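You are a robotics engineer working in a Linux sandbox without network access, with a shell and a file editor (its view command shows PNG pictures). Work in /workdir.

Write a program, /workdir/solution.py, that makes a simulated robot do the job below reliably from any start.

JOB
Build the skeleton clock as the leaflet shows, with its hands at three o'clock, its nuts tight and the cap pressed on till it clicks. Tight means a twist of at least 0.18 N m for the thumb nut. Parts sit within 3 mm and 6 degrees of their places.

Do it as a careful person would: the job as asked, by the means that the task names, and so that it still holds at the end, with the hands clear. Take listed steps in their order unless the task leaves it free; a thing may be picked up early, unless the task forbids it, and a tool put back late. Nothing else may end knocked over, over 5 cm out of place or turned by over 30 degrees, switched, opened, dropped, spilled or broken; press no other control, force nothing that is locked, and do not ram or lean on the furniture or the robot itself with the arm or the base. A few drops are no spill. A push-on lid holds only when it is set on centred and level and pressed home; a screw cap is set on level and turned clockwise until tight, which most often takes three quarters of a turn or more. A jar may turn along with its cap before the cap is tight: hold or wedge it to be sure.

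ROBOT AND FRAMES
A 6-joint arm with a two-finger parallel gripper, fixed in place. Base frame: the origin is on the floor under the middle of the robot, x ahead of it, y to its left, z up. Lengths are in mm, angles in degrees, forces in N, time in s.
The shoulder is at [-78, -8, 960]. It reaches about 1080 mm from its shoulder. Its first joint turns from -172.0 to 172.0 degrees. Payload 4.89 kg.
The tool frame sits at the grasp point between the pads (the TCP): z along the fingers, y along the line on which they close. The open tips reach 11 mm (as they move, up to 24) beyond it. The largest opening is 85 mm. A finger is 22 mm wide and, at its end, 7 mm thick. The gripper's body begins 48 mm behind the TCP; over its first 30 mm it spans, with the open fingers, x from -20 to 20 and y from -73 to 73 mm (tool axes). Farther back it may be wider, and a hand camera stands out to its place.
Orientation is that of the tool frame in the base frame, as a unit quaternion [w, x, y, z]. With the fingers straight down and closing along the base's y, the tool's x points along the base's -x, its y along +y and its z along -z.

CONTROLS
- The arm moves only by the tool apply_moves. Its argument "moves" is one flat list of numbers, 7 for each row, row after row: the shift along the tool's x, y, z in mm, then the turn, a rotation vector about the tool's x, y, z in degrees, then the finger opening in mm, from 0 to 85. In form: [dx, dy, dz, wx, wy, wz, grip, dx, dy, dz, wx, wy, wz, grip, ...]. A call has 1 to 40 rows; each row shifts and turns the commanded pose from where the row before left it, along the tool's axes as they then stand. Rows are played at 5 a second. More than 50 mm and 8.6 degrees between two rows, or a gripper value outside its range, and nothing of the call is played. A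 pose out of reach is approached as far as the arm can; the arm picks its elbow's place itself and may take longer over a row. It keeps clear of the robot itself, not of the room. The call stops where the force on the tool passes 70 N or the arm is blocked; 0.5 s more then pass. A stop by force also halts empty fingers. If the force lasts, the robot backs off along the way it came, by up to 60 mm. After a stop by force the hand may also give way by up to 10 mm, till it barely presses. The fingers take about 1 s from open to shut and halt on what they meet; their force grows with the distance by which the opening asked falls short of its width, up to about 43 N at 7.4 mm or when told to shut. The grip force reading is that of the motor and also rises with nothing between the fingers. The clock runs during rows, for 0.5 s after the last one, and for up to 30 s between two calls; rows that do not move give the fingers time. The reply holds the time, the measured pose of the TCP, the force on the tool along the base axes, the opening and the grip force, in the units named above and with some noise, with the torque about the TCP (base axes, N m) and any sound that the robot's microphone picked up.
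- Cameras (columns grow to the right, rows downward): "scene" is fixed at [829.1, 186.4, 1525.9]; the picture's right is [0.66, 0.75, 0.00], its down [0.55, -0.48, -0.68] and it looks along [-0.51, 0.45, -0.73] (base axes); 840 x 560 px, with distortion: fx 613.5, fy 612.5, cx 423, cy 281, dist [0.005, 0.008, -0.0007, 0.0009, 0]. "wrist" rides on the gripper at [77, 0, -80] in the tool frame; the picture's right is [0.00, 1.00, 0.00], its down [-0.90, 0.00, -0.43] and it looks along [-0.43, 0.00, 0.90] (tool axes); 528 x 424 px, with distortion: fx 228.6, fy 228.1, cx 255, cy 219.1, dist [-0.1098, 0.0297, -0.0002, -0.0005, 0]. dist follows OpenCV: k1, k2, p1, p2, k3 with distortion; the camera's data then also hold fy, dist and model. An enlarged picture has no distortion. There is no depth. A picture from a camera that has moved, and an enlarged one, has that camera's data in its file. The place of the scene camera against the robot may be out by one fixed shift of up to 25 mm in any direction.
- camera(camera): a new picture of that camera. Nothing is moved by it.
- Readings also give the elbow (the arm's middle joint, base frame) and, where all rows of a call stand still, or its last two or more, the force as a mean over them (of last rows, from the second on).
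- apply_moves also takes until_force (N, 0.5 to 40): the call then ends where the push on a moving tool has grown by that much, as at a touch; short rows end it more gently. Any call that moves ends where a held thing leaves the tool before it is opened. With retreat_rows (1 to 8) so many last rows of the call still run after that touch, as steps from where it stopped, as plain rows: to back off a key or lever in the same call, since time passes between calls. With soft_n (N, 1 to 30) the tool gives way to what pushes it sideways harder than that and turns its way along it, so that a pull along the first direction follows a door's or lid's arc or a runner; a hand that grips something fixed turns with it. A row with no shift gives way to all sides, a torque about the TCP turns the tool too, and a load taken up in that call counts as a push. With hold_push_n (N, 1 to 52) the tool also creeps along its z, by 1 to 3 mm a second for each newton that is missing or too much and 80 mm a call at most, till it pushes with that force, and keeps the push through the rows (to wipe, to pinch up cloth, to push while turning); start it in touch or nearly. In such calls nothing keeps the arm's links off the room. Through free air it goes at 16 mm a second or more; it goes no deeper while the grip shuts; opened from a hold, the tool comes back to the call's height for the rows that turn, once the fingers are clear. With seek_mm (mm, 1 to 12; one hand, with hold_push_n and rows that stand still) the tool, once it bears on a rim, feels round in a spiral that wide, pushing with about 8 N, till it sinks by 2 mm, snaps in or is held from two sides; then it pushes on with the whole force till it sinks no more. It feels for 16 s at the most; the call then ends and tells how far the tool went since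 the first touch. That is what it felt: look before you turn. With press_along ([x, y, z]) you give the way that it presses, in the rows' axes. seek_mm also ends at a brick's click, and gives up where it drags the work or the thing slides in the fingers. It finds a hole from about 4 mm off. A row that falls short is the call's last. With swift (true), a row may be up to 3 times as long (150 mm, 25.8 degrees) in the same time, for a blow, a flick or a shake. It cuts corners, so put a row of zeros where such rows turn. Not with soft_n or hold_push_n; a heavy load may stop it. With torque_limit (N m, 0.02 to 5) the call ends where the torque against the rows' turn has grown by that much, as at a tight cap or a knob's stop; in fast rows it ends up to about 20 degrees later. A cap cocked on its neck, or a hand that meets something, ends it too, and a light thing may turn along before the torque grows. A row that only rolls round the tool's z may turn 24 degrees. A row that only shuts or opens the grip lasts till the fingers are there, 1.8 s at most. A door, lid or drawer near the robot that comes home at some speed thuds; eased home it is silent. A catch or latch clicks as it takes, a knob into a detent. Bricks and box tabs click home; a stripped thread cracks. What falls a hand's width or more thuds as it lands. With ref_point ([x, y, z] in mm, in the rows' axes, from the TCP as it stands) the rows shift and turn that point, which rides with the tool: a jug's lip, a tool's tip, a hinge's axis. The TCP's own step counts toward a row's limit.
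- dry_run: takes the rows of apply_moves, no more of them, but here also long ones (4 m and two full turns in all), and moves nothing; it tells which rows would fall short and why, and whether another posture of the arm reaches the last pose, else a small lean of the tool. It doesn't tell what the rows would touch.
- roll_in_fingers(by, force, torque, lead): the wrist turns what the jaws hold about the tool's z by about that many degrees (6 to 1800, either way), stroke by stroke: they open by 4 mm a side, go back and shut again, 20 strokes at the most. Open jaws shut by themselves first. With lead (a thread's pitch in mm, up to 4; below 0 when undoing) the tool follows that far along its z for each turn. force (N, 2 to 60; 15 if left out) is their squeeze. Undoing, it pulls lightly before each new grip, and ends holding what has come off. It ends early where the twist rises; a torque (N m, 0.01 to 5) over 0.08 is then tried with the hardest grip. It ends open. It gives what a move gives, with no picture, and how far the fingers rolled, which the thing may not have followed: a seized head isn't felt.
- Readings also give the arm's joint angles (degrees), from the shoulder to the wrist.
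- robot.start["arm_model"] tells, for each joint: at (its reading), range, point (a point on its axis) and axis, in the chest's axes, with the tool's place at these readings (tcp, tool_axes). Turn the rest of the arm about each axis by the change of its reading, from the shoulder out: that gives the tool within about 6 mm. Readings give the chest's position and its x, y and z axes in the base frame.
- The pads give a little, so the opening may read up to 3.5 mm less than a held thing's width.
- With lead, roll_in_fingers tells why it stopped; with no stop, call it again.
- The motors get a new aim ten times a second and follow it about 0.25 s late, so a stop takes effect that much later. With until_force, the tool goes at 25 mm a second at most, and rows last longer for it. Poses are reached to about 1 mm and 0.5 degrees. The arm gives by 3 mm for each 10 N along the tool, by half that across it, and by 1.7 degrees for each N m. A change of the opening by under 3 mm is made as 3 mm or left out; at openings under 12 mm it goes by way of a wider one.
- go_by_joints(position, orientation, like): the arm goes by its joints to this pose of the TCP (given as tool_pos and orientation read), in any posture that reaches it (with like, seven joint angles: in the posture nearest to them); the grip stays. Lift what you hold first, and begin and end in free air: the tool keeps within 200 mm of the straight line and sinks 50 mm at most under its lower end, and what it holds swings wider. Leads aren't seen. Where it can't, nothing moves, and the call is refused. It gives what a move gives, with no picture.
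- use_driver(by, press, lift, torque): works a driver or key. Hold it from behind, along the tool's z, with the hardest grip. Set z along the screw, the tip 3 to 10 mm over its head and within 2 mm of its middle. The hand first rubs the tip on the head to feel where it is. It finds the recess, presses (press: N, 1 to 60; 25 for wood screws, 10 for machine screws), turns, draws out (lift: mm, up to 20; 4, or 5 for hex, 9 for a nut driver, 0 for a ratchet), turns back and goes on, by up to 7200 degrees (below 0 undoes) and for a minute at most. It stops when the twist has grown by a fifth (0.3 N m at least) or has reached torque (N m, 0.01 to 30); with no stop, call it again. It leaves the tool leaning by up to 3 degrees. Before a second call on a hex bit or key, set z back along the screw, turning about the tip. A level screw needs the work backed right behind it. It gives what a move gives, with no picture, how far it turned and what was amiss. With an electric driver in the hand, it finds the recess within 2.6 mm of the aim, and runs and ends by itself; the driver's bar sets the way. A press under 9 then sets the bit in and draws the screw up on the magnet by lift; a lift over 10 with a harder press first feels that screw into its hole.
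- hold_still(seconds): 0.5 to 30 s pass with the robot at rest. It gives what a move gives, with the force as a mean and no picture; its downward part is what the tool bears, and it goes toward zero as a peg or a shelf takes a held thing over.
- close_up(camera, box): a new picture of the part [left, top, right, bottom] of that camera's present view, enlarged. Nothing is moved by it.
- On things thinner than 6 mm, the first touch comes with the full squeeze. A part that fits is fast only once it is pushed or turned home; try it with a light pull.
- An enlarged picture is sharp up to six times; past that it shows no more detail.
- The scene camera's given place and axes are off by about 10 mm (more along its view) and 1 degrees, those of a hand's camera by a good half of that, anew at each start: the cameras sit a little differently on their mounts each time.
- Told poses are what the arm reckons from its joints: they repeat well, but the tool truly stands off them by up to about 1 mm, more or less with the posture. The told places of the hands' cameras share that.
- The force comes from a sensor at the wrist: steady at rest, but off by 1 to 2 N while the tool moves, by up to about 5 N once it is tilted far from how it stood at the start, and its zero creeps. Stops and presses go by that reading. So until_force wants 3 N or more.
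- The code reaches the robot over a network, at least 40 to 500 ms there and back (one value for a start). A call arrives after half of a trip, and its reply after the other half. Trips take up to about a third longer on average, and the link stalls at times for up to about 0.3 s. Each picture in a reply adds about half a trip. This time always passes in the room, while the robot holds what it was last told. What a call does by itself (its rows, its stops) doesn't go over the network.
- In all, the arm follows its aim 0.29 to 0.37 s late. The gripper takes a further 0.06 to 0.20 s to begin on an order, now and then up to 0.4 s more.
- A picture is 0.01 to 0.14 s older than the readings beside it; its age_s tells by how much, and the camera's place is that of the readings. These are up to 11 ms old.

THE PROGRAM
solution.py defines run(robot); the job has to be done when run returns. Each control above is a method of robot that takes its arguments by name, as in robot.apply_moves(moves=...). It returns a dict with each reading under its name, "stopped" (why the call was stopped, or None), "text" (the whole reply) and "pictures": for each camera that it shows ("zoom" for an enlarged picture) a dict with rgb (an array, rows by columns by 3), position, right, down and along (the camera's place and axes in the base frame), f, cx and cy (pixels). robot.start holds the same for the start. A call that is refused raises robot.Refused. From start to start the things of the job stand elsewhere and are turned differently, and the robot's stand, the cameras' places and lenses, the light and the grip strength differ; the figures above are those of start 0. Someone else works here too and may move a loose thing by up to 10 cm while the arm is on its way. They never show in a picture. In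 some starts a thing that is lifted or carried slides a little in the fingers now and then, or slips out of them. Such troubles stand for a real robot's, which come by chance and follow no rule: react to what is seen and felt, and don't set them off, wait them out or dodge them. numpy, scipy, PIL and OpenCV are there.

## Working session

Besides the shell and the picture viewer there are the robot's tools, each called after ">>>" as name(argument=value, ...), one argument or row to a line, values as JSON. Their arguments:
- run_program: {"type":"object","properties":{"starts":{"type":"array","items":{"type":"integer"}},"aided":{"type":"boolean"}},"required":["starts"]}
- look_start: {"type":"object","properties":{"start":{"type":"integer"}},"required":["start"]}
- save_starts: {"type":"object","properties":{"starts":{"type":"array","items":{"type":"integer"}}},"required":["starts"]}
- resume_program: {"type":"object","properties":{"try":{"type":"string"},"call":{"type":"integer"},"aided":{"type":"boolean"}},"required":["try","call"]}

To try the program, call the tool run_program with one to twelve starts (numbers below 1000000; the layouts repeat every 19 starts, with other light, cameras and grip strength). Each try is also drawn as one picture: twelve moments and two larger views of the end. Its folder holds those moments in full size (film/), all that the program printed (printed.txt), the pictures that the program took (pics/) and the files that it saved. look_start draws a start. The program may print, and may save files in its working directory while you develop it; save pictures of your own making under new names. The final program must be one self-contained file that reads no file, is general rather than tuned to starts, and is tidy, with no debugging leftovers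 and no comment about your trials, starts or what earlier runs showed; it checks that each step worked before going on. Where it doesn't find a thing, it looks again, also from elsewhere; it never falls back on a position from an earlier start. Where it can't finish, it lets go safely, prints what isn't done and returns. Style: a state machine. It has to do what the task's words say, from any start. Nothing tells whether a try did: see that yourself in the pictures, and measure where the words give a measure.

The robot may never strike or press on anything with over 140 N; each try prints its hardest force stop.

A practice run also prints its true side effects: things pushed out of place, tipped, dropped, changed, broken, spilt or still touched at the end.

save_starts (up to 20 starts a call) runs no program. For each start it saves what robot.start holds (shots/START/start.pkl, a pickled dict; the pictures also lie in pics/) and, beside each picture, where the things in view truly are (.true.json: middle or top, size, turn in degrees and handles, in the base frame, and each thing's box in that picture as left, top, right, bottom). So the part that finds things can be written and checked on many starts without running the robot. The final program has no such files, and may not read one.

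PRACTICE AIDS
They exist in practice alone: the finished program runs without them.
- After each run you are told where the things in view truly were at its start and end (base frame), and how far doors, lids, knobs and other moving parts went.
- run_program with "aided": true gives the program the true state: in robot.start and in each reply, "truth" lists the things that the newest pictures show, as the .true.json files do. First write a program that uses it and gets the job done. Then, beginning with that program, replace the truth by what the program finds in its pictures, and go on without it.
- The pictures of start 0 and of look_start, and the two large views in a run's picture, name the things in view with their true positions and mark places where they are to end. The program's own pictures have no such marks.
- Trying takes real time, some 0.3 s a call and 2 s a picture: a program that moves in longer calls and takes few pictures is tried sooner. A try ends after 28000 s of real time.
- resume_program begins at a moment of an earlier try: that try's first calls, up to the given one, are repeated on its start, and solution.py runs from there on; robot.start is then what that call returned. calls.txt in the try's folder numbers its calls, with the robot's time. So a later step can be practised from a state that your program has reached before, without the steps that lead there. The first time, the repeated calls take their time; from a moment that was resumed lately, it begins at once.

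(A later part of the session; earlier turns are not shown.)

View /tmp/m0.png

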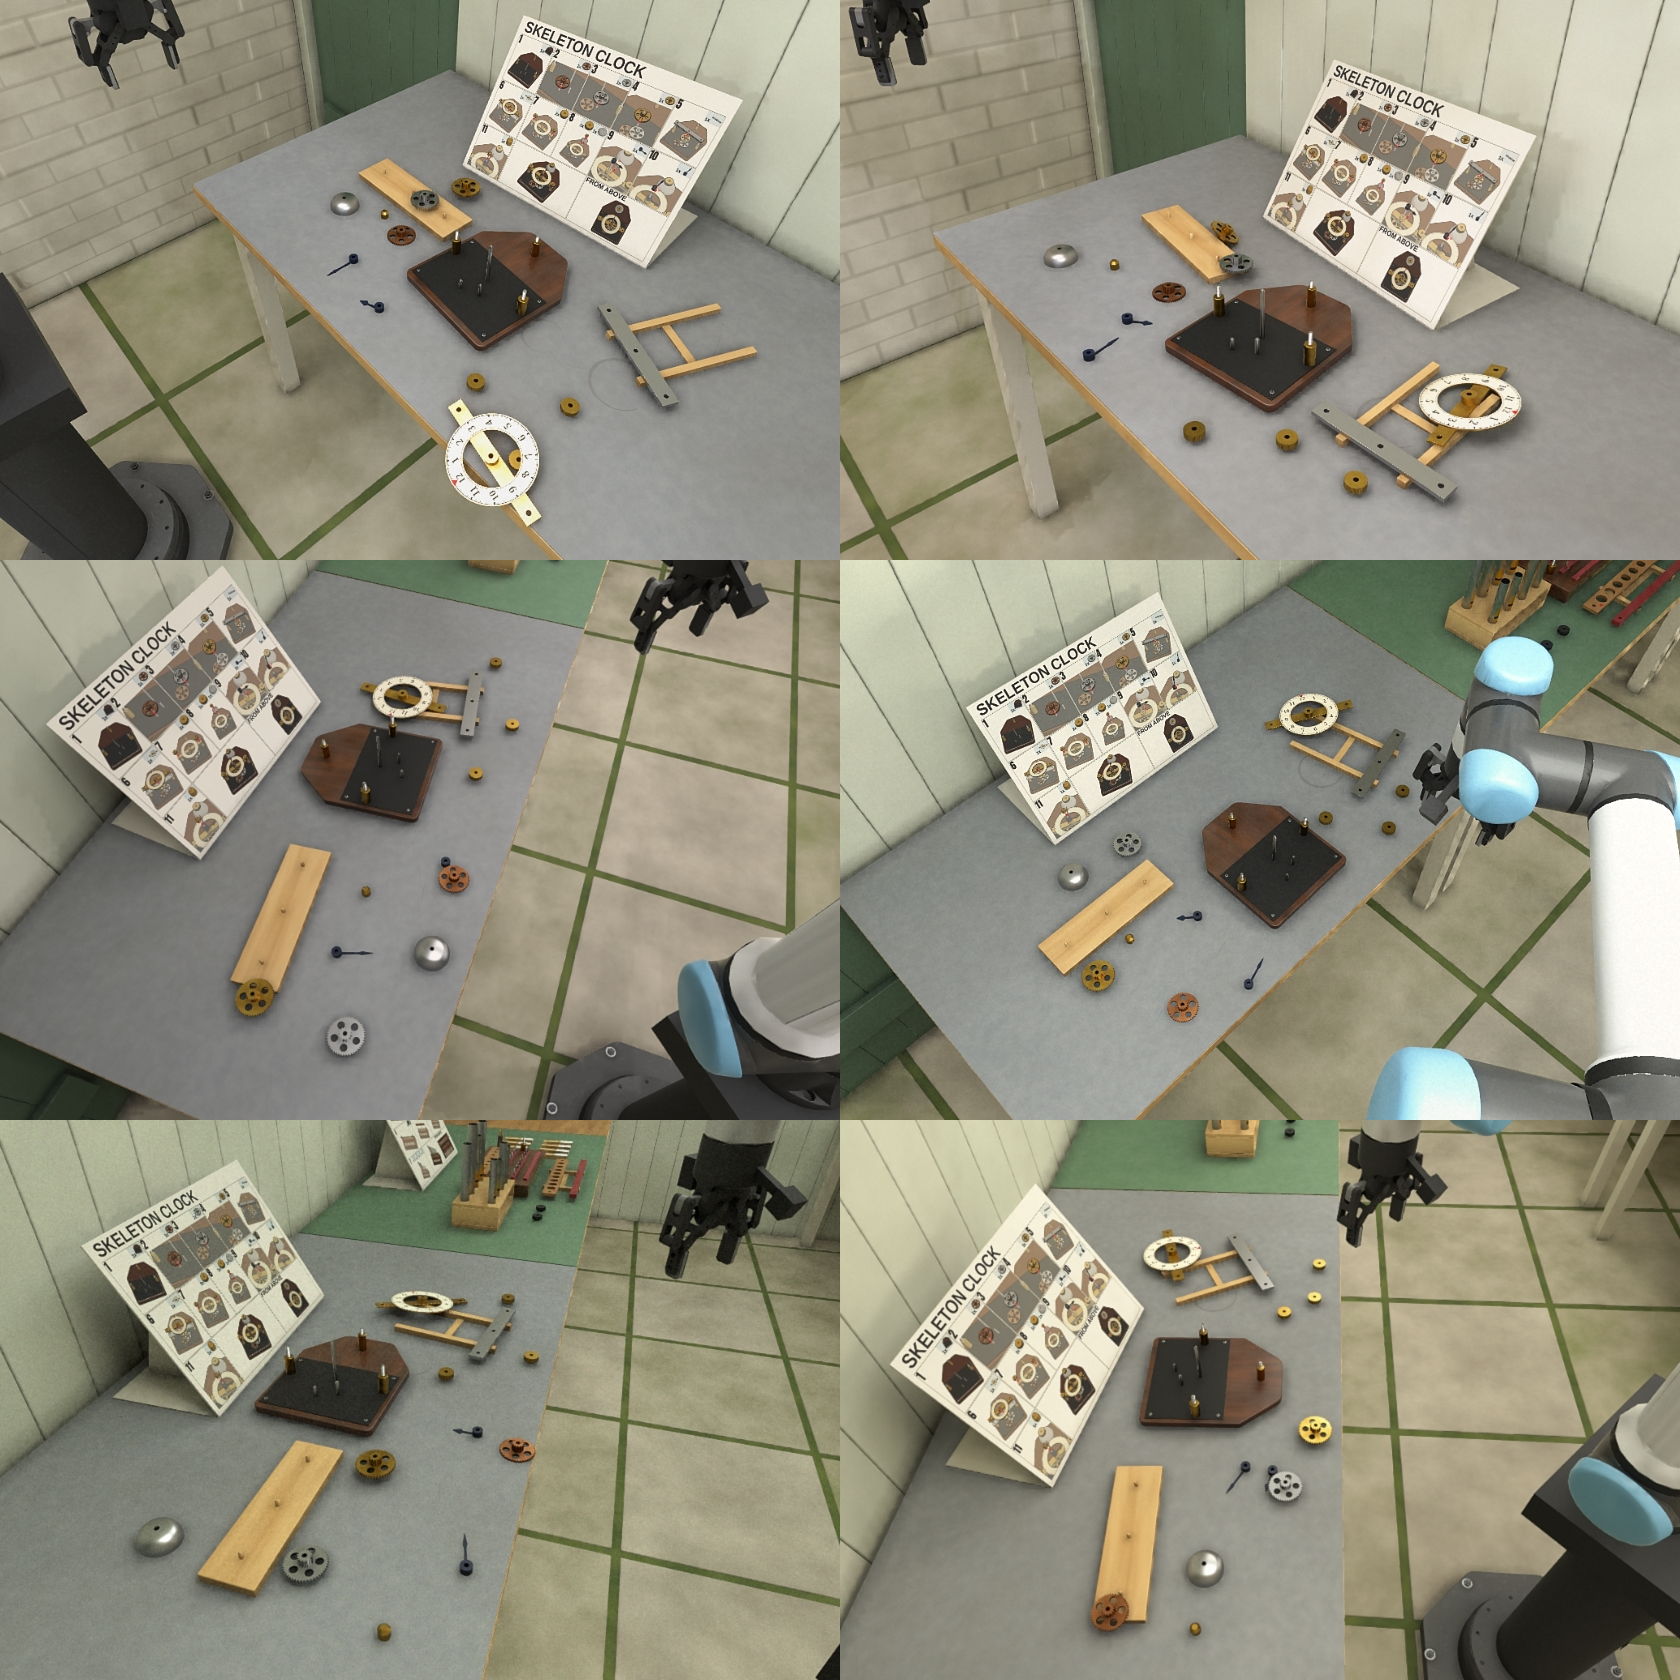

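View /tmp/m1.png

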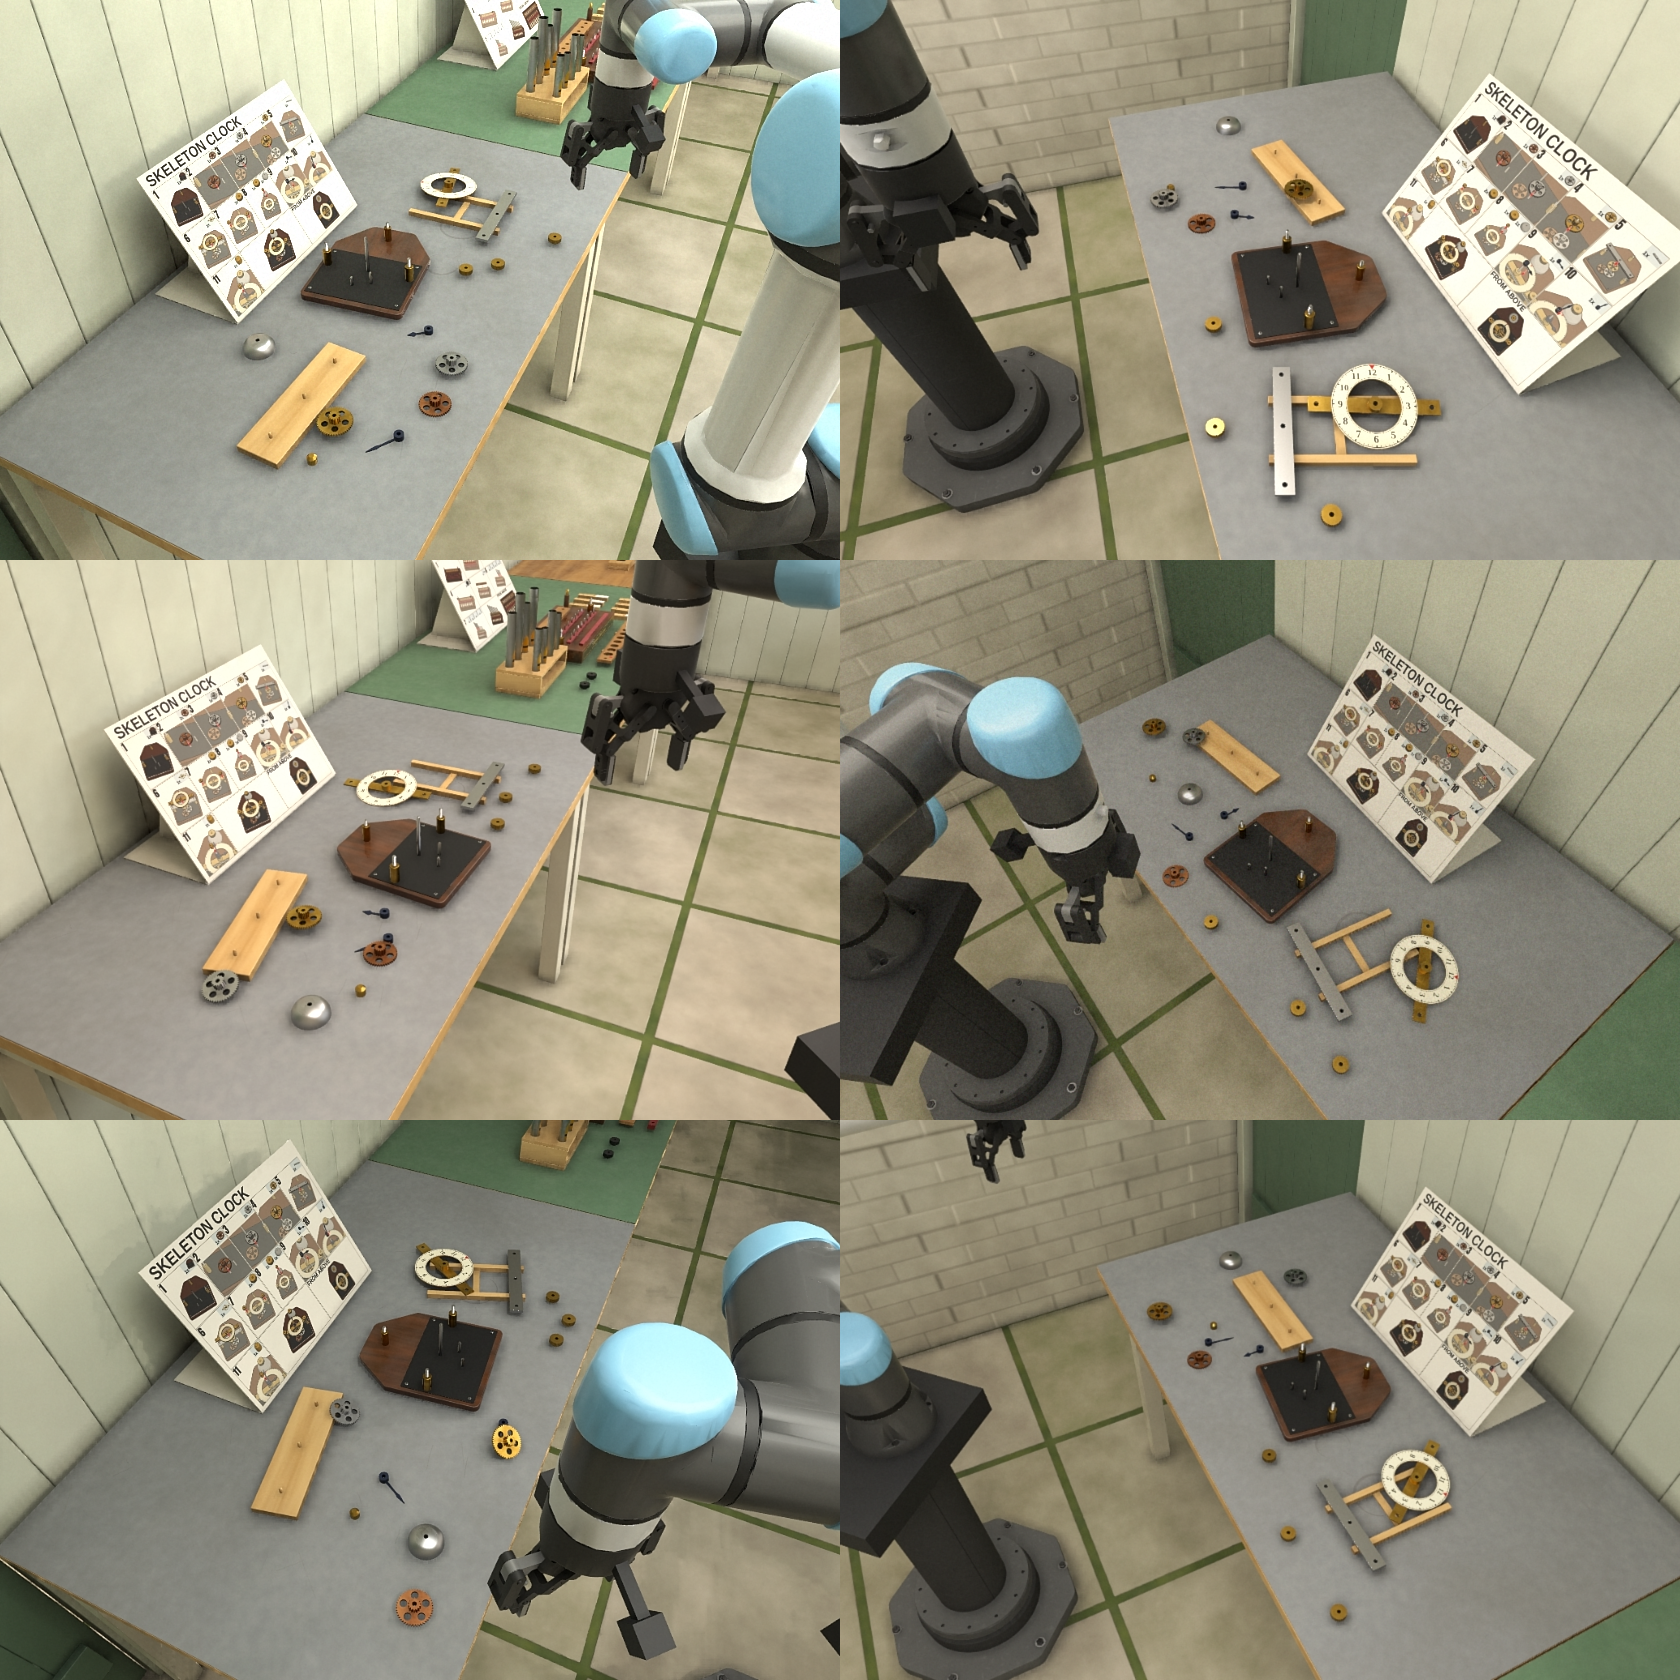

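View /tmp/m2.png

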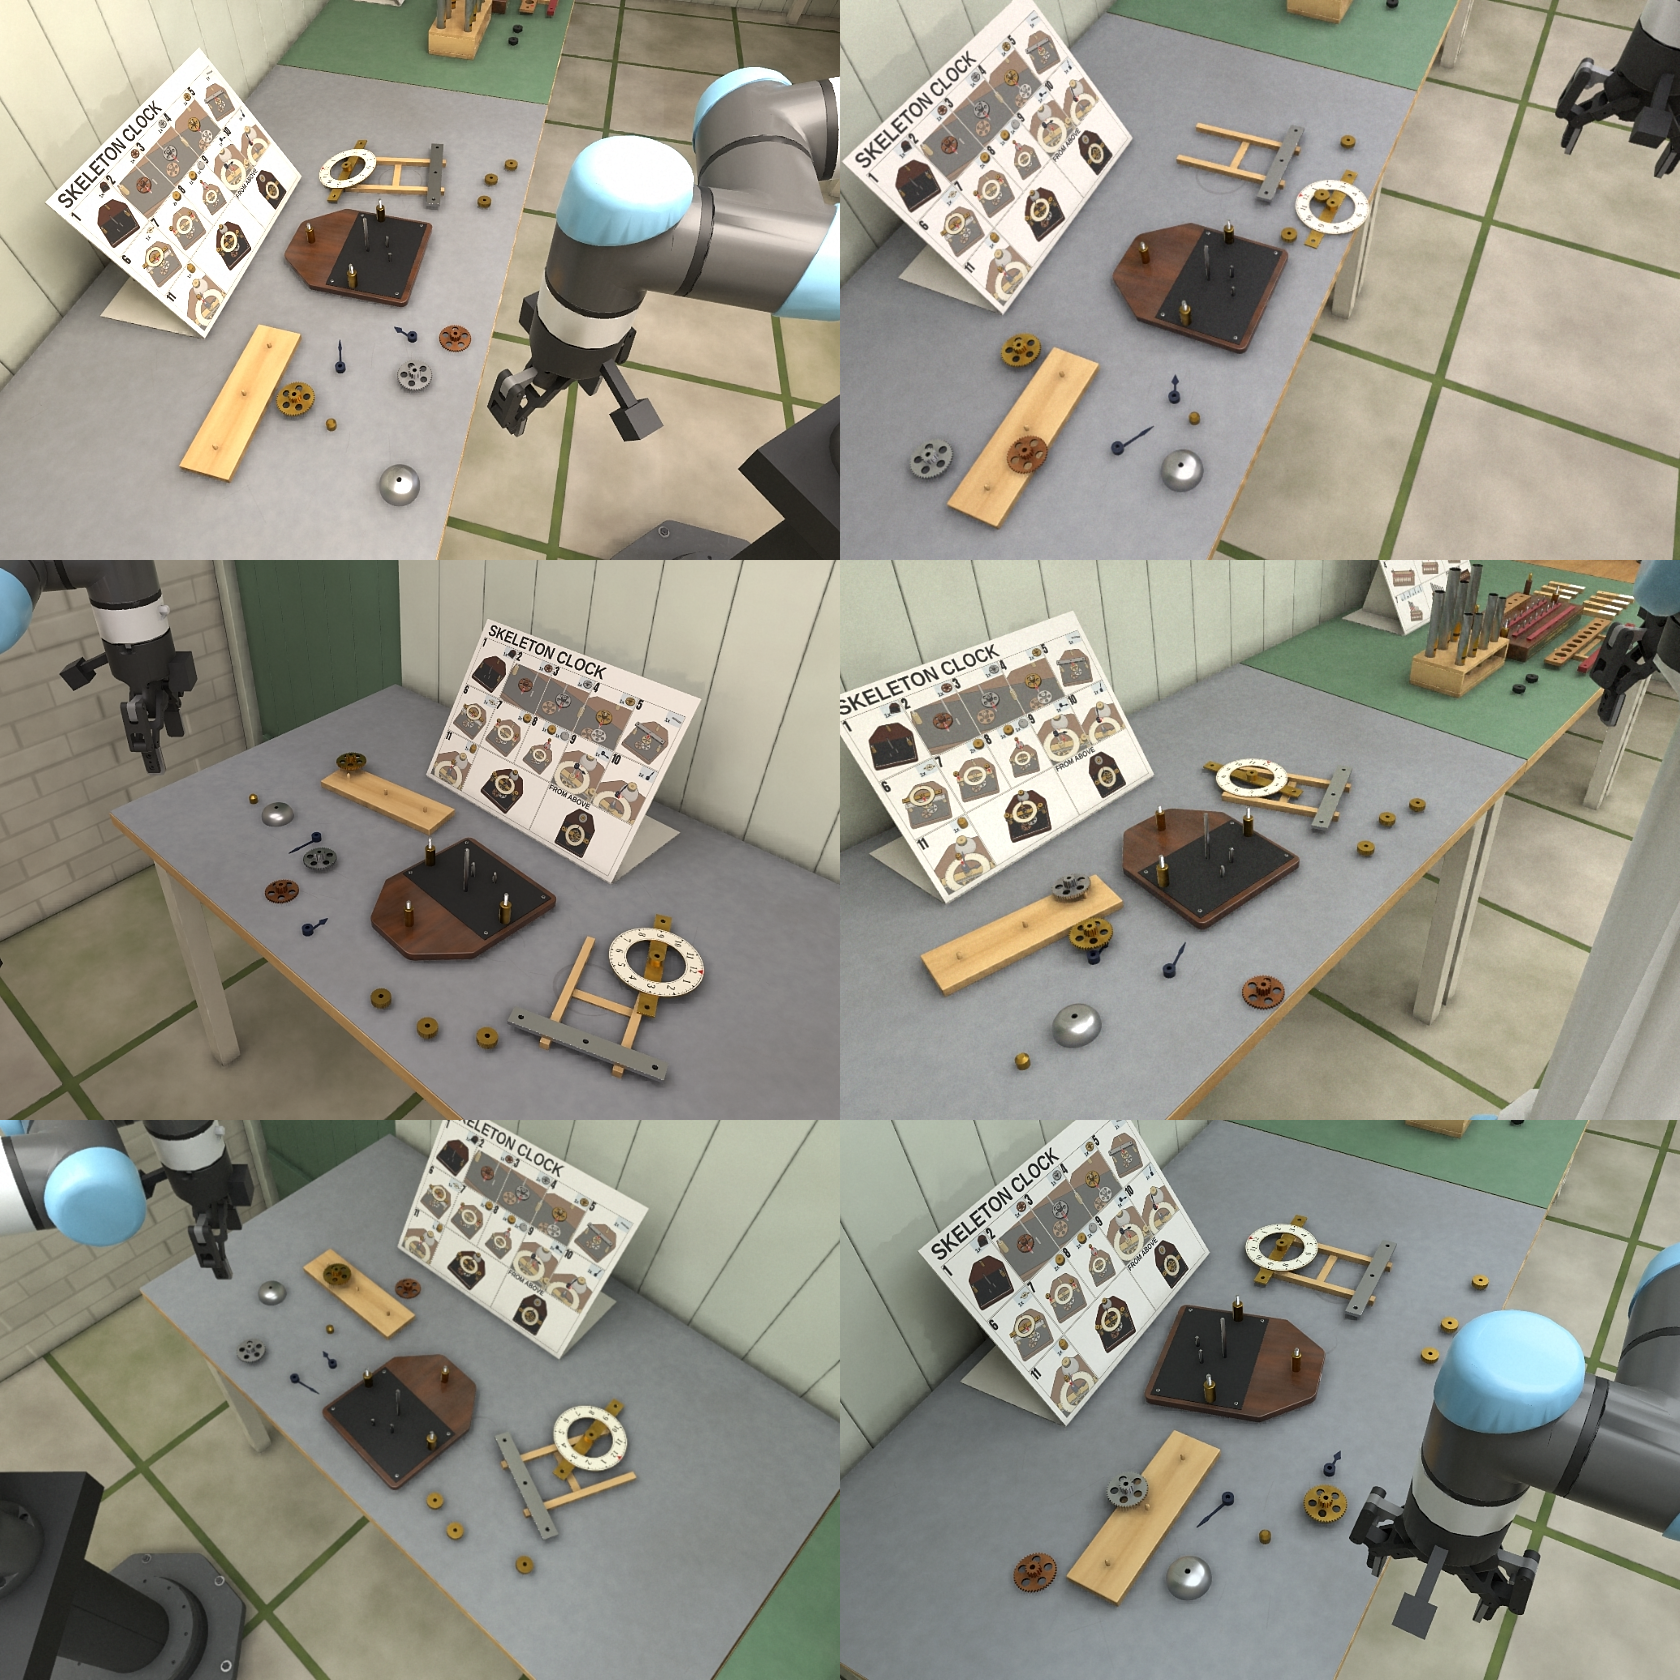

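```bash
cd /workdir; python3 -c "
import json,pickle,math
for s in range(19):
    t=json.load(open(f'shots/{s}/pics/000_scene.true.json'))
    d=pickle.load(open(f'shots/{s}/start.pkl','rb'))
    print('---',s,d['tool_pos'],d['orientation'],d['joint angles'], d['chest position'], d['chest axes'][0])
    print('   ',' | '.join('%s %d,%d,%d y%d t%d'%(x['name'].replace('clock ','')[:6],*x['centre'],x['yaw'],x['tilt']) for x in t['things']))
"
```

```text
--- 0 [-99.8, 434.6, 1042.1] [0.0, 0.0, 1.0, -0.001] [93.3, -4.8, 0.0, 109.5, 104.6, 90.0, 93.3] [-0.1, -0.2, 959.9] [1.0, 0.0, 0.0]
    backbo 372,747,790 y-5 t0 | copper 179,698,748 y32 t0 | steel  150,780,765 y-133 t0 | brass  168,870,755 y-65 t0 | steel  618,791,755 y-24 t0 | dial 594,505,752 y168 t15 | hour h 275,554,745 y110 t0 | minute 173,570,745 y179 t0 | bell 45,670,750 y-22 t0 | thumb  496,573,747 y-10 t0 | thumb  620,530,748 y-24 t10 | thumb  613,645,747 y-91 t0 | brass  118,708,747 y170 t0
--- 1 [211.6, 518.1, 1070.8] [0.0, 0.0, 1.0, 0.0] [59.3, 5.1, 0.0, 95.3, 100.3, 90.0, 59.3] [0.1, 0.1, 959.8] [1.0, 0.0, 0.0]
    backbo 740,366,790 y-37 t0 | copper 571,472,748 y47 t0 | steel  670,532,765 y-128 t0 | brass  638,640,756 y79 t36 | steel  877,153,755 y-41 t0 | dial 993,245,757 y-123 t12 | hour h 538,394,745 y-95 t0 | minute 503,327,745 y-32 t0 | bell 374,559,750 y-67 t0 | thumb  657,169,747 y65 t0 | thumb  769,164,747 y117 t0 | thumb  848,104,747 y146 t0 | brass  470,539,747 y78 t0
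--- 2 [557.5, -60.8, 1074.9] [0.0, 0.0, 1.0, 0.0] [-22.5, -0.4, 0.0, 100.4, 100.0, 90.0, -22.5] [0.2, -0.1, 960.0] [1.0, 0.0, 0.0]
    backbo 782,322,790 y-40 t0 | copper 499,281,750 y124 t0 | steel  332,535,751 y76 t0 | brass  438,636,755 y63 t0 | steel  852,66,755 y-34 t0 | dial 928,188,757 y41 t1 | hour h 519,281,745 y86 t0 | minute 448,482,745 y155 t0 | bell 396,370,750 y171 t0 | thumb  682,145,747 y89 t0 | thumb  764,20,747 y24 t0 | thumb  944,-41,747 y153 t0 | brass  537,424,747 y-148 t0
--- 3 [424.9, 378.6, 1101.6] [0.0, 0.0, 1.0, 0.0] [31.3, 2.5, 0.0, 93.5, 96.0, 90.0, 31.3] [0.1, -0.0, 959.8] [1.0, 0.0, 0.0]
    backbo 353,671,790 y1 t0 | copper 48,560,748 y-27 t0 | steel  188,870,751 y-175 t0 | brass  -18,698,755 y-63 t0 | steel  670,658,755 y13 t0 | dial 665,848,758 y-30 t9 | hour h 168,677,745 y49 t0 | minute 176,518,745 y-72 t0 | bell 73,889,750 y41 t0 | thumb  496,645,747 y-40 t0 | thumb  652,581,747 y57 t0 | thumb  565,544,747 y76 t0 | brass  65,718,747 y19 t0
--- 4 [538.1, -21.3, 1008.7] [-0.001, -0.001, 1.0, 0.0] [-18.8, -1.2, 0.0, 111.2, 109.9, 90.0, -18.9] [-0.0, -0.0, 960.0] [1.0, 0.0004, 0.0]
    backbo 865,355,790 y-137 t0 | copper 587,198,748 y-8 t0 | steel  533,540,751 y174 t0 | brass  644,398,755 y131 t0 | steel  867,55,755 y-53 t0 | dial 1033,114,759 y-100 t9 | hour h 656,240,745 y-45 t0 | minute 462,364,745 y-120 t0 | bell 660,685,750 y-56 t0 | thumb  797,196,747 y-4 t0 | thumb  771,38,747 y-112 t0 | thumb  972,-52,747 y66 t0 | brass  410,498,747 y83 t0
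--- 5 [552.9, 90.7, 1037.4] [0.0, 0.0, 1.0, 0.0] [-5.1, 0.7, 0.0, 104.9, 105.6, 90.0, -5.1] [-0.1, -0.1, 959.8] [1.0, 0.0004, 0.0]
    backbo 680,324,790 y137 t0 | copper 445,693,762 y95 t0 | steel  434,375,751 y13 t0 | brass  478,267,755 y-172 t0 | steel  884,67,755 y-17 t0 | dial 1018,171,755 y153 t5 | hour h 463,382,745 y31 t0 | minute 499,420,745 y16 t0 | bell 413,553,750 y-2 t0 | thumb  724,114,747 y-148 t0 | thumb  714,41,747 y100 t0 | thumb  781,-37,747 y149 t0 | brass  352,617,747 y153 t0
--- 6 [540.7, 40.2, 1074.2] [0.001, 0.0, 1.0, 0.001] [-11.4, -3.1, 0.0, 103.1, 100.1, 89.9, -11.4] [0.1, -0.2, 959.9] [1.0, 0.0004, 0.0]
    backbo 847,324,790 y-127 t0 | copper 488,323,748 y177 t0 | steel  556,270,751 y-54 t0 | brass  493,482,755 y22 t0 | steel  927,33,755 y-42 t0 | dial 1072,88,757 y-30 t6 | hour h 652,293,745 y-7 t0 | minute 439,420,745 y10 t0 | bell 707,566,750 y28 t0 | thumb  778,93,747 y40 t0 | thumb  818,-47,747 y-123 t0 | thumb  783,157,747 y13 t0 | brass  443,530,747 y-95 t0
--- 7 [481.1, 307.9, 1072.2] [0.0, 0.0, 1.0, 0.001] [21.3, 2.5, 0.0, 97.9, 100.4, 89.9, 21.3] [-0.1, 0.1, 960.1] [1.0, 0.0, 0.0]
    backbo 360,737,790 y-7 t0 | copper 145,600,748 y-110 t0 | steel  62,546,751 y-31 t0 | brass  136,797,769 y-82 t0 | steel  591,608,755 y-17 t0 | dial 599,744,758 y71 t13 | hour h 148,679,745 y-25 t0 | minute 60,681,745 y162 t0 | bell -139,732,750 y124 t0 | thumb  386,561,747 y170 t0 | thumb  562,518,747 y-66 t0 | thumb  722,627,747 y-176 t0 | brass  34,565,747 y154 t0
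--- 8 [342.8, 288.8, 1115.4] [0.001, 0.002, 1.0, 0.002] [26.1, -15.2, 0.0, 107.1, 92.1, 89.8, 26.3] [-0.1, 0.1, 960.1] [1.0, 0.0, 0.0]
    backbo 761,432,790 y-48 t0 | copper 543,550,749 y85 t2 | steel  552,787,753 y-157 t14 | brass  653,642,755 y-56 t0 | steel  933,210,755 y-43 t0 | dial 1004,394,752 y-133 t7 | hour h 638,529,745 y-36 t0 | minute 566,553,745 y5 t0 | bell 462,676,750 y70 t0 | thumb  799,240,747 y-56 t0 | thumb  881,185,747 y-6 t0 | thumb  965,79,747 y-95 t0 | brass  477,600,747 y-162 t0
--- 9 [558.9, -44.3, 1117.2] [0.0, 0.0, 1.0, -0.001] [-20.6, -1.1, 0.0, 94.9, 93.8, 90.1, -20.5] [-0.0, 0.2, 960.0] [1.0, 0.0004, 0.0]
    backbo 730,294,790 y-39 t0 | copper 530,226,748 y49 t0 | steel  494,599,765 y-42 t0 | brass  389,627,755 y-176 t0 | steel  824,58,755 y-57 t0 | dial 1010,84,755 y-96 t11 | hour h 611,398,745 y-47 t0 | minute 518,337,745 y55 t0 | bell 516,438,750 y168 t0 | thumb  620,129,747 y159 t0 | thumb  796,-14,747 y-54 t0 | thumb  872,-98,747 y-122 t0 | brass  422,473,747 y28 t0
--- 10 [253.2, 535.0, 1047.4] [0.0, 0.0, 1.0, 0.0] [56.5, 9.6, 0.0, 93.6, 103.3, 90.0, 56.6] [-0.1, -0.1, 959.9] [1.0, 0.0, 0.0]
    backbo 819,449,790 y-38 t0 | copper 385,636,748 y123 t0 | steel  746,631,753 y116 t21 | brass  586,400,756 y-43 t36 | steel  950,205,755 y-24 t0 | dial 1039,328,759 y-168 t0 | hour h 617,395,745 y47 t0 | minute 576,603,745 y106 t0 | bell 472,586,750 y-28 t0 | thumb  769,206,747 y-125 t0 | thumb  880,154,747 y13 t0 | thumb  809,157,747 y167 t0 | brass  553,672,747 y-142 t0
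--- 11 [100.4, 451.7, 1078.9] [0.0, 0.0, 1.0, 0.0] [67.7, -7.3, 0.0, 106.2, 98.9, 90.0, 67.7] [0.2, -0.0, 959.9] [1.0, 0.0, 0.0]
    backbo 779,385,790 y-53 t0 | copper 503,385,748 y127 t0 | steel  617,698,751 y-18 t0 | brass  372,481,755 y65 t0 | steel  899,95,755 y-45 t0 | dial 990,222,758 y-101 t6 | hour h 604,442,745 y136 t0 | minute 522,451,745 y-52 t0 | bell 454,708,750 y31 t0 | thumb  721,191,747 y-14 t0 | thumb  804,44,747 y97 t0 | thumb  923,-67,747 y-67 t0 | brass  496,486,747 y-77 t0
--- 12 [276.3, 420.5, 1004.6] [0.001, 0.0, 1.0, 0.0] [46.3, -1.9, 0.0, 112.5, 110.7, 90.1, 46.3] [-0.0, 0.1, 960.1] [1.0, 0.0, 0.0]
    backbo 789,418,790 y-44 t0 | copper 541,359,748 y-104 t0 | steel  509,451,751 y134 t0 | brass  557,626,755 y176 t0 | steel  904,183,755 y-33 t0 | dial 1007,334,759 y-45 t14 | hour h 590,425,745 y-67 t0 | minute 603,535,745 y-113 t0 | bell 371,551,750 y-31 t0 | thumb  787,140,747 y24 t0 | thumb  855,28,747 y-156 t0 | thumb  837,91,747 y-107 t0 | brass  498,596,747 y-32 t0
--- 13 [533.6, 244.0, 1115.6] [0.0, 0.0, 1.0, 0.0] [12.7, 3.3, 0.0, 90.6, 93.9, 90.0, 12.7] [-0.1, -0.1, 960.2] [1.0, 0.0, 0.0]
    backbo 453,727,790 y2 t0 | copper 105,800,762 y-143 t0 | steel  54,915,751 y48 t0 | brass  236,898,755 y46 t0 | steel  742,697,755 y3 t0 | dial 685,582,747 y-3 t0 | hour h 271,671,745 y-65 t0 | minute 182,688,745 y-120 t0 | bell 167,608,750 y-93 t0 | thumb  593,625,747 y-123 t0 | thumb  695,605,747 y-5 t0 | thumb  842,607,747 y131 t0 | brass  239,625,747 y142 t0
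--- 14 [428.3, 226.5, 1025.7] [0.001, 0.0, 1.0, -0.001] [13.6, -8.7, 0.0, 115.4, 106.7, 90.1, 13.6] [0.1, -0.1, 959.9] [1.0, 0.0, 0.0]
    backbo 795,233,790 y129 t0 | copper 533,269,748 y131 t0 | steel  585,339,751 y-48 t0 | brass  617,599,769 y52 t0 | steel  947,-24,755 y-27 t0 | dial 1064,107,759 y-111 t0 | hour h 594,193,745 y-43 t0 | minute 554,384,745 y132 t0 | bell 497,465,750 y28 t0 | thumb  695,51,747 y-152 t0 | thumb  755,3,747 y-76 t0 | thumb  829,-12,747 y138 t0 | brass  446,512,747 y-96 t0
--- 15 [588.5, -157.9, 1071.6] [0.0, 0.0, 1.0, 0.0] [-30.7, 6.6, 0.0, 93.4, 100.1, 90.0, -30.7] [-0.2, -0.0, 960.1] [1.0, 0.0004, 0.0]
    backbo 802,324,790 y-51 t0 | copper 536,253,748 y123 t0 | steel  734,500,766 y165 t6 | brass  644,466,755 y52 t0 | steel  936,93,755 y-24 t0 | dial 1009,222,756 y-126 t0 | hour h 625,456,745 y-115 t0 | minute 602,358,745 y-112 t0 | bell 506,473,750 y-39 t0 | thumb  796,69,747 y160 t0 | thumb  869,17,747 y-103 t0 | thumb  904,-42,747 y107 t0 | brass  461,527,747 y121 t0
--- 16 [425.1, 339.1, 1071.3] [-0.002, 0.0, 1.0, 0.0] [27.3, -0.6, 0.0, 101.2, 100.4, 90.0, 27.3] [0.2, -0.0, 959.9] [1.0, 0.0, 0.0]
    backbo 667,269,790 y-48 t0 | copper 663,554,748 y109 t0 | steel  371,397,751 y177 t0 | brass  523,567,769 y116 t0 | steel  856,124,755 y-71 t0 | dial 975,208,759 y-131 t0 | hour h 516,382,745 y33 t0 | minute 478,324,745 y-124 t0 | bell 392,540,750 y45 t0 | thumb  740,47,747 y-155 t0 | thumb  709,97,747 y-70 t0 | thumb  844,-7,747 y166 t0 | brass  514,449,747 y-51 t0 | peg bo 564,540,752 y-45 t0
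--- 17 [-89.6, 469.9, 984.2] [0.0, 0.0, 1.0, 0.0] [91.9, 2.2, 0.0, 111.7, 113.8, 90.0, 91.9] [0.1, -0.0, 960.0] [1.0, 0.0, 0.0]
    backbo 246,845,790 y-165 t0 | copper -167,909,748 y32 t0 | steel  -25,865,765 y-90 t0 | brass  77,630,755 y119 t0 | steel  510,741,755 y4 t0 | dial 510,908,759 y4 t0 | hour h 149,649,745 y-90 t0 | minute 9,755,745 y73 t0 | bell -88,737,750 y-146 t0 | thumb  390,598,747 y-175 t0 | thumb  466,593,747 y-88 t0 | thumb  584,580,747 y-111 t0 | brass  4,679,747 y124 t0 | peg bo -33,830,752 y0 t0
--- 18 [526.8, 191.9, 1084.9] [0.001, 0.0, 1.0, 0.0] [6.9, -0.2, 0.0, 98.7, 98.6, 90.0, 6.9] [-0.0, 0.1, 960.0] [1.0, 0.0, 0.0]
    backbo 818,242,790 y-39 t0 | copper 764,416,762 y104 t0 | steel  571,429,751 y177 t0 | brass  588,663,755 y-171 t0 | steel  972,29,755 y-37 t0 | dial 1121,59,755 y-22 t5 | hour h 619,204,745 y74 t0 | minute 671,396,745 y-154 t0 | bell 429,464,750 y128 t0 | thumb  810,8,747 y-169 t0 | thumb  872,35,747 y-18 t0 | thumb  938,-88,747 y162 t0 | brass  508,524,747 y16 t0
```

```bash
mkdir -p /workdir/dev && cd /workdir && cat > dev/base.py <<'EOF'
import numpy as np, cv2, math, pickle, time
from scipy.spatial.transform import Rotation as Rot
def quat_R(q): return Rot.from_quat([q[1],q[2],q[3],q[0]]).as_matrix()
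def R_quat(R):
    q=Rot.from_matrix(R).as_quat(); return [float(q[3]),float(q[0]),float(q[1]),float(q[2])]
def Rz(a): return Rot.from_euler('z',a,degrees=True).as_matrix()
def Rv(v): return Rot.from_rotvec(np.asarray(v,float),degrees=True).as_matrix()
DOWN=np.diag([-1.,1,-1])
def down(yaw,tilt=0): return Rz(yaw)@Rv([0,-tilt,0])@DOWN
class Arm:
    def __init__(s,robot):
        s.r=robot; s.last=robot.start; s.grip=85.; s.n=0
        s.p=np.array(s.last['tool_pos']); s.R=quat_R(s.last['orientation'])
    def rows(s,p,R,grip=None,step=45.,turn=8.):
        if grip is not None: s.grip=grip
        p=np.asarray(p,float); w=Rot.from_matrix(s.R.T@R).as_rotvec(degrees=True)
        n=max(1,int(math.ceil(max(np.linalg.norm(p-s.p)/step,np.linalg.norm(w)/turn))))
        out=[];Rc=s.R
        for i in range(n):
            out.append(list(Rc.T@(p-s.p)/n)+list(w/n)+[s.grip]); Rc=Rc@Rv(w/n)
        s.p,s.R=p,R
        return out
    def sync(s):
        s.p=np.array(s.last['tool_pos']); s.R=quat_R(s.last['orientation'])
    def go(s,p,R=None,grip=None,step=45.,turn=8.,**kw):
        rows=s.rows(p,s.R if R is None else R,grip,step,turn)
        for i in range(0,len(rows),40):
            s.last=s.r.apply_moves(moves=[float(x) for r in rows[i:i+40] for x in r],**kw)
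            if s.last['stopped']: print('STOP',s.last['stopped']); s.sync(); break
        return s.last
    def zoom(s,cam,box,name=None):
        r=s.r.close_up(camera=cam,box=[float(b) for b in box]); return r['pictures']['zoom']
def project(pic,P):
    d=np.atleast_2d(P)-pic['position']; x=d@pic['right']/(d@pic['along']); y=d@pic['down']/(d@pic['along'])
    k=pic.get('dist'); 
    if k is not None:
        r2=x*x+y*y; g=1+k[0]*r2+k[1]*r2*r2
        x,y=x*g+2*k[2]*x*y+k[3]*(r2+2*x*x),y*g+k[2]*(r2+2*y*y)+2*k[3]*x*y
    return np.stack([pic['f']*x+pic['cx'],pic.get('fy',pic['f'])*y+pic['cy']],-1)
EOF
cat > dev/e1.py <<'EOF'
def run(robot):
    a=Arm(robot)
    print(robot.start.keys()); print(robot.start.get('truth'))
    for box in ([460,10,740,270],[490,40,600,125],[570,60,680,150],[640,90,745,180],[460,90,570,185],[550,110,690,215],[500,150,660,260]):
        t=time.time(); r=robot.close_up(camera='scene',box=box); z=r['pictures']['zoom']; print(time.time()-t,{k:(v if k!='rgb' else v.shape) for k,v in z.items()})
    print(r['text'])
    t=time.time(); r=a.go([330,690,950],down(70)); print(time.time()-t, r['text'], list(r['pictures']), r.keys())
    t=time.time(); r=robot.camera(camera='wrist'); print(time.time()-t, r['text'])
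    r=robot.close_up(camera='wrist',box=[150,50,414,262]); print({k:(v if k!='rgb' else v.shape) for k,v in r['pictures']['zoom'].items()})
    r=robot.close_up(camera='wrist',box=[200,100,288,171]);print({k:(v if k!='rgb' else v.shape) for k,v in r['pictures']['zoom'].items()})
    r=a.go([380,800,1000],down(85,50)); print(r['text'])
    r=robot.camera(camera='wrist')
    for box in ([100,20,420,280],):
        r=robot.close_up(camera='wrist',box=box)
EOF
cat dev/base.py dev/e1.py > solution.py
```

```text
(no output)
```

>>> run_program(
  starts=[0],
  aided=true,
)

```text
start 0: the program ran to its end; ended at 11 s after 14 calls; force stops 0; side effects: none; picture: runs/002_start0/film.png
truly, at the start (base frame, mm): clock backboard middle [372.0, 747.0, 790.0], turned -5.0 degrees; copper gear middle [179.0, 698.0, 748.0], turned 32.0 degrees; steel gear middle [150.0, 780.0, 765.0], turned -133.0 degrees; brass gear middle [168.0, 870.0, 755.0], turned -65.0 degrees; steel bridge middle [618.0, 791.0, 755.0], turned -24.0 degrees; clock dial middle [594.0, 505.0, 752.0], turned 168.0 degrees; hour hand middle [275.0, 554.0, 745.0], turned 110.0 degrees; minute hand middle [173.0, 570.0, 745.0], turned 179.0 degrees; clock bell middle [45.0, 670.0, 750.0], turned -22.0 degrees; thumb nut middle [496.0, 573.0, 747.0], turned -10.0 degrees; thumb nut middle [620.0, 530.0, 748.0], turned -24.0 degrees; thumb nut middle [613.0, 645.0, 747.0], turned -91.0 degrees; brass cap middle [118.0, 708.0, 747.0], turned 170.0 degrees
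truly, at the end (base frame, mm): clock backboard middle [372.0, 747.0, 790.0], turned -5.0 degrees; steel gear middle [150.0, 780.0, 765.0], turned -133.0 degrees; brass gear middle [168.0, 870.0, 755.0], turned -65.0 degrees; steel bridge middle [618.0, 791.0, 755.0], turned -24.0 degrees; clock dial middle [594.0, 505.0, 752.0], turned 168.0 degrees; hour hand middle [275.0, 554.0, 745.0], turned 110.0 degrees; minute hand middle [173.0, 570.0, 745.0], turned 179.0 degrees; thumb nut middle [496.0, 573.0, 747.0], turned -10.0 degrees; thumb nut middle [620.0, 530.0, 748.0], turned -24.0 degrees; thumb nut middle [613.0, 645.0, 747.0], turned -91.0 degrees; leaflet middle [303.0, 1039.0, 873.0], turned 5.0 degrees; peg board middle [117.0, 780.0, 752.0], turned 0.0 degrees; dial rest middle [651.0, 864.0, 746.0], turned -24.0 degrees
 186.4, 1525.9]), 'right': array([0.6611, 0.7503, 0.    ]), 'down': array([ 0.549 , -0.4838, -0.6816]), 'along': array([-0.5114,  0.4506, -0.7317]), 'f': 3643.0, 'cx': -125.6, 'cy': 1134.2, 'age_s': 0.08, 'rgb': (564, 840, 3)}
0.7569782733917236 {'position': array([ 829.1,  186.4, 1525.9]), 'right': array([0.6611, 0.7503, 0.    ]), 'down': array([ 0.549 , -0.4838, -0.6816]), 'along': array([-0.5114,  0.4506, -0.7317]), 'f': 3292.0, 'cx': -634.5, 'cy': 917.4, 'age_s': 0.071, 'rgb': (564, 840, 3)}
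0.7659885883331299 {'position': array([ 829.1,  186.4, 1525.9]), 'right': array([0.6611, 0.7503, 0.    ]), 'down': array([ 0.549 , -0.4838, -0.6816]), 'along': array([-0.5114,  0.4506, -0.7317]), 'f': 3141.7, 'cx': -382.5, 'cy': 671.3, 'age_s': 0.083, 'rgb': (564, 840, 3)}
5.12 times; it has an f, cx and cy of its own
1.6058409214019775 time_s: 6.6
tool_pos: [330.6, 689.7, 949.8]
orientation: [0.0, -0.574, 0.819, 0.0]
contact_force: [0.0, -0.7, -0.2]
ft_torque: [0.09, -0.02, 0.0]
grip_width: 85.2
gripper_force: 0.0
joint angles: [58.2, 36.4, 0.0, 69.9, 106.4, 90.0, -11.9]
elbow: [187.1, 218.0, 1302.1]
joints allow a turn about the tool's z of: [180.0, -160.0]
chest position: [-0.0, -0.2, 959.9]
chest axes: [[1.0, -0.0001, 0.0], [0.0001, 1.0, 0.0], [0.0, 0.0, 1.0]] [] dict_keys(['stopped', 'text', 'time_s', 'tool_pos', 'orientation', 'contact_force', 'ft_torque', 'grip_width', 'gripper_force', 'joint angles', 'elbow', "joints allow a turn about the tool's z of", 'chest position', 'chest axes', 'truth', 'pictures'])
0.9279627799987793 taken
{'position': array([ 305.1,  617.9, 1028.8]), 'right': array([-0.9403,  0.3402, -0.0013]), 'down': array([0.3062, 0.848 , 0.4326]), 'along': array([ 0.1484,  0.4064, -0.9016]), 'f': 418.8, 'cx': 207.1, 'cy': 341.5, 'age_s': 0.015, 'rgb': (425, 528, 3)}
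{'position': array([ 305.1,  617.9, 1028.8]), 'right': array([-0.9403,  0.3404, -0.0012]), 'down': array([0.3064, 0.848 , 0.4325]), 'along': array([ 0.1483,  0.4063, -0.9016]), 'f': 1293.2, 'cx': 328.5, 'cy': 699.0, 'age_s': 0.036, 'rgb': (425, 528, 3)}
time_s: 10.4
tool_pos: [380.1, 800.2, 1000.8]
orientation: [0.313, -0.612, 0.668, 0.284]
contact_force: [-0.7, 2.8, 0.9]
ft_torque: [-0.34, -0.01, -0.08]
grip_width: 85.2
gripper_force: 0.0
joint angles: [52.5, 39.1, 0.0, 82.4, 166.7, 66.0, -22.3]
elbow: [217.0, 217.1, 1290.1]
joints allow a turn about the tool's z of: [190.0, -150.0]
chest position: [-0.1, -0.2, 959.9]
chest axes: [[1.0, 0.0, 0.0], [0.0, 1.0, 0.0], [0.0, 0.0, 1.0]]
```

```bash
cd /workdir; ls -R runs/002_start0; cat runs/002_start0/calls.txt; head -c 2500 runs/002_start0/printed.txt
```

```text
runs/002_start0:
calls.txt
film
film.png
pics
printed.txt
solution.py

runs/002_start0/film:
00_0s.png
01_0s.png
02_0s.png
03_7s.png
04_7s.png
05_7s.png
06_7s.png
07_7s.png
08_7s.png
09_11s.png
10_11s.png
11_11s.png

runs/002_start0/pics:
000_scene.json
000_scene.png
000_wrist.json
000_wrist.png
001_zoom.json
001_zoom.png
002_zoom.json
002_zoom.png
003_zoom.json
003_zoom.png
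004_zoom.json
004_zoom.png
005_zoom.json
005_zoom.png
006_zoom.json
006_zoom.png
007_zoom.json
007_zoom.png
010_wrist.json
010_wrist.png
011_zoom.json
011_zoom.png
012_zoom.json
012_zoom.png
014_wrist.json
014_wrist.png
015_zoom.json
015_zoom.png
1 0.2 s close_up
2 0.7 s close_up
3 1.2 s close_up
4 1.7 s close_up
5 2.1 s close_up
6 2.6 s close_up
7 3.1 s close_up
8 6.6 s apply_moves
9 6.9 s camera
10 7.4 s close_up
11 7.9 s close_up
12 10.4 s apply_moves
13 10.7 s camera
14 11.2 s close_up
dict_keys(['stopped', 'text', 'time_s', 'tool_pos', 'orientation', 'contact_force', 'ft_torque', 'grip_width', 'gripper_force', 'joint angles', 'elbow', 'chest position', 'chest axes', 'truth', 'pictures', 'arm_model'])
[{'name': 'clock backboard', 'centre': [372.0, 747.0, 790.0], 'size': [200.0, 244.0, 99.0], 'yaw': -5.0, 'tilt': 0, 'foot_top_z': [740.0, 839.0]}, {'name': 'copper gear', 'centre': [179.0, 698.0, 748.0], 'size': [49.0, 49.0, 16.0], 'yaw': 32.0, 'tilt': 0, 'foot_top_z': [740.0, 756.0]}, {'name': 'steel gear', 'centre': [150.0, 780.0, 765.0], 'size': [51.0, 51.0, 23.0], 'yaw': -133.0, 'tilt': 0, 'foot_top_z': [754.0, 777.0]}, {'name': 'brass gear', 'centre': [168.0, 870.0, 755.0], 'size': [53.0, 53.0, 30.0], 'yaw': -65.0, 'tilt': 0, 'foot_top_z': [740.0, 770.0]}, {'name': 'steel bridge', 'centre': [618.0, 791.0, 755.0], 'size': [192.0, 26.0, 6.0], 'yaw': -24.0, 'tilt': 0, 'foot_top_z': [752.0, 758.0]}, {'name': 'clock dial', 'centre': [594.0, 505.0, 752.0], 'size': [190.0, 124.0, 14.0], 'yaw': 168.0, 'tilt': 15, 'foot_top_z': [727.0, 777.0]}, {'name': 'hour hand', 'centre': [275.0, 554.0, 745.0], 'size': [16.0, 46.0, 10.0], 'yaw': 110.0, 'tilt': 0, 'foot_top_z': [740.0, 750.0]}, {'name': 'minute hand', 'centre': [173.0, 570.0, 745.0], 'size': [16.0, 64.0, 10.0], 'yaw': 179.0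, 'tilt': 0, 'foot_top_z': [740.0, 750.0]}, {'name': 'clock bell', 'centre': [45.0, 670.0, 750.0], 'size': [56.0, 56.0, 21.0], 'yaw': -22.0, 'tilt': 0, 'foot_top_z': [740.0, 761.0]}, {'name': 'thumb nut', 'centre': [496.0, 573.0, 747.0], 'size': [25.0, 25.0, 14.0], 'yaw': -10.0, 'tilt': 0, 'foot_top_z': [740.0, 754.0]}, {'name': 'thumb nut', 'centre': [620.0, 530.0, 748.0], 'size': [25.0, 25.0, 14.0], 'yaw': -24.0, 'tilt': 10, 'foot_top_z': [738.0, 758.0]}, {'name': 'thumb nut', 'centre': [613.0, 645.0, 747.0], 'size': [25.0, 25.0, 14.0], 'yaw': -91.0, 'tilt': 0, 'foot_top_z': [740.0, 754.0]}, {'name': 'brass cap', 'centre': [118.0, 708.0, 747.0], 'size': [15.0, 15.0, 15.0], 'yaw': 170.0, 'tilt': 0, 'foot_top_z': [740.0, 755.0]}]
0.8765289783477783 {'position': array([ 829.1,  186.4, 1525.9]), 'right': array([0.6611, 0.7503, 0.    ]), 'down': array([ 0.549 , -0.4838, -0.6816]), 'along': array([-0.5114,  0.4506, -0.7317]), 'f': 1331.7, 'cx': 37.0, 'cy': 587.7, 'age_s': 0.093, 'rgb': (564, 840, 3)}
0.7874937057495117 {'position': array([ 829.1,  186.4, 1525.9]), 'right': array([0.6611, 0.7503, 0.    ]), 'down': array([ 0.549 , -0.4838, -0.6816]), 'along': array([-0.5114,  0.
```

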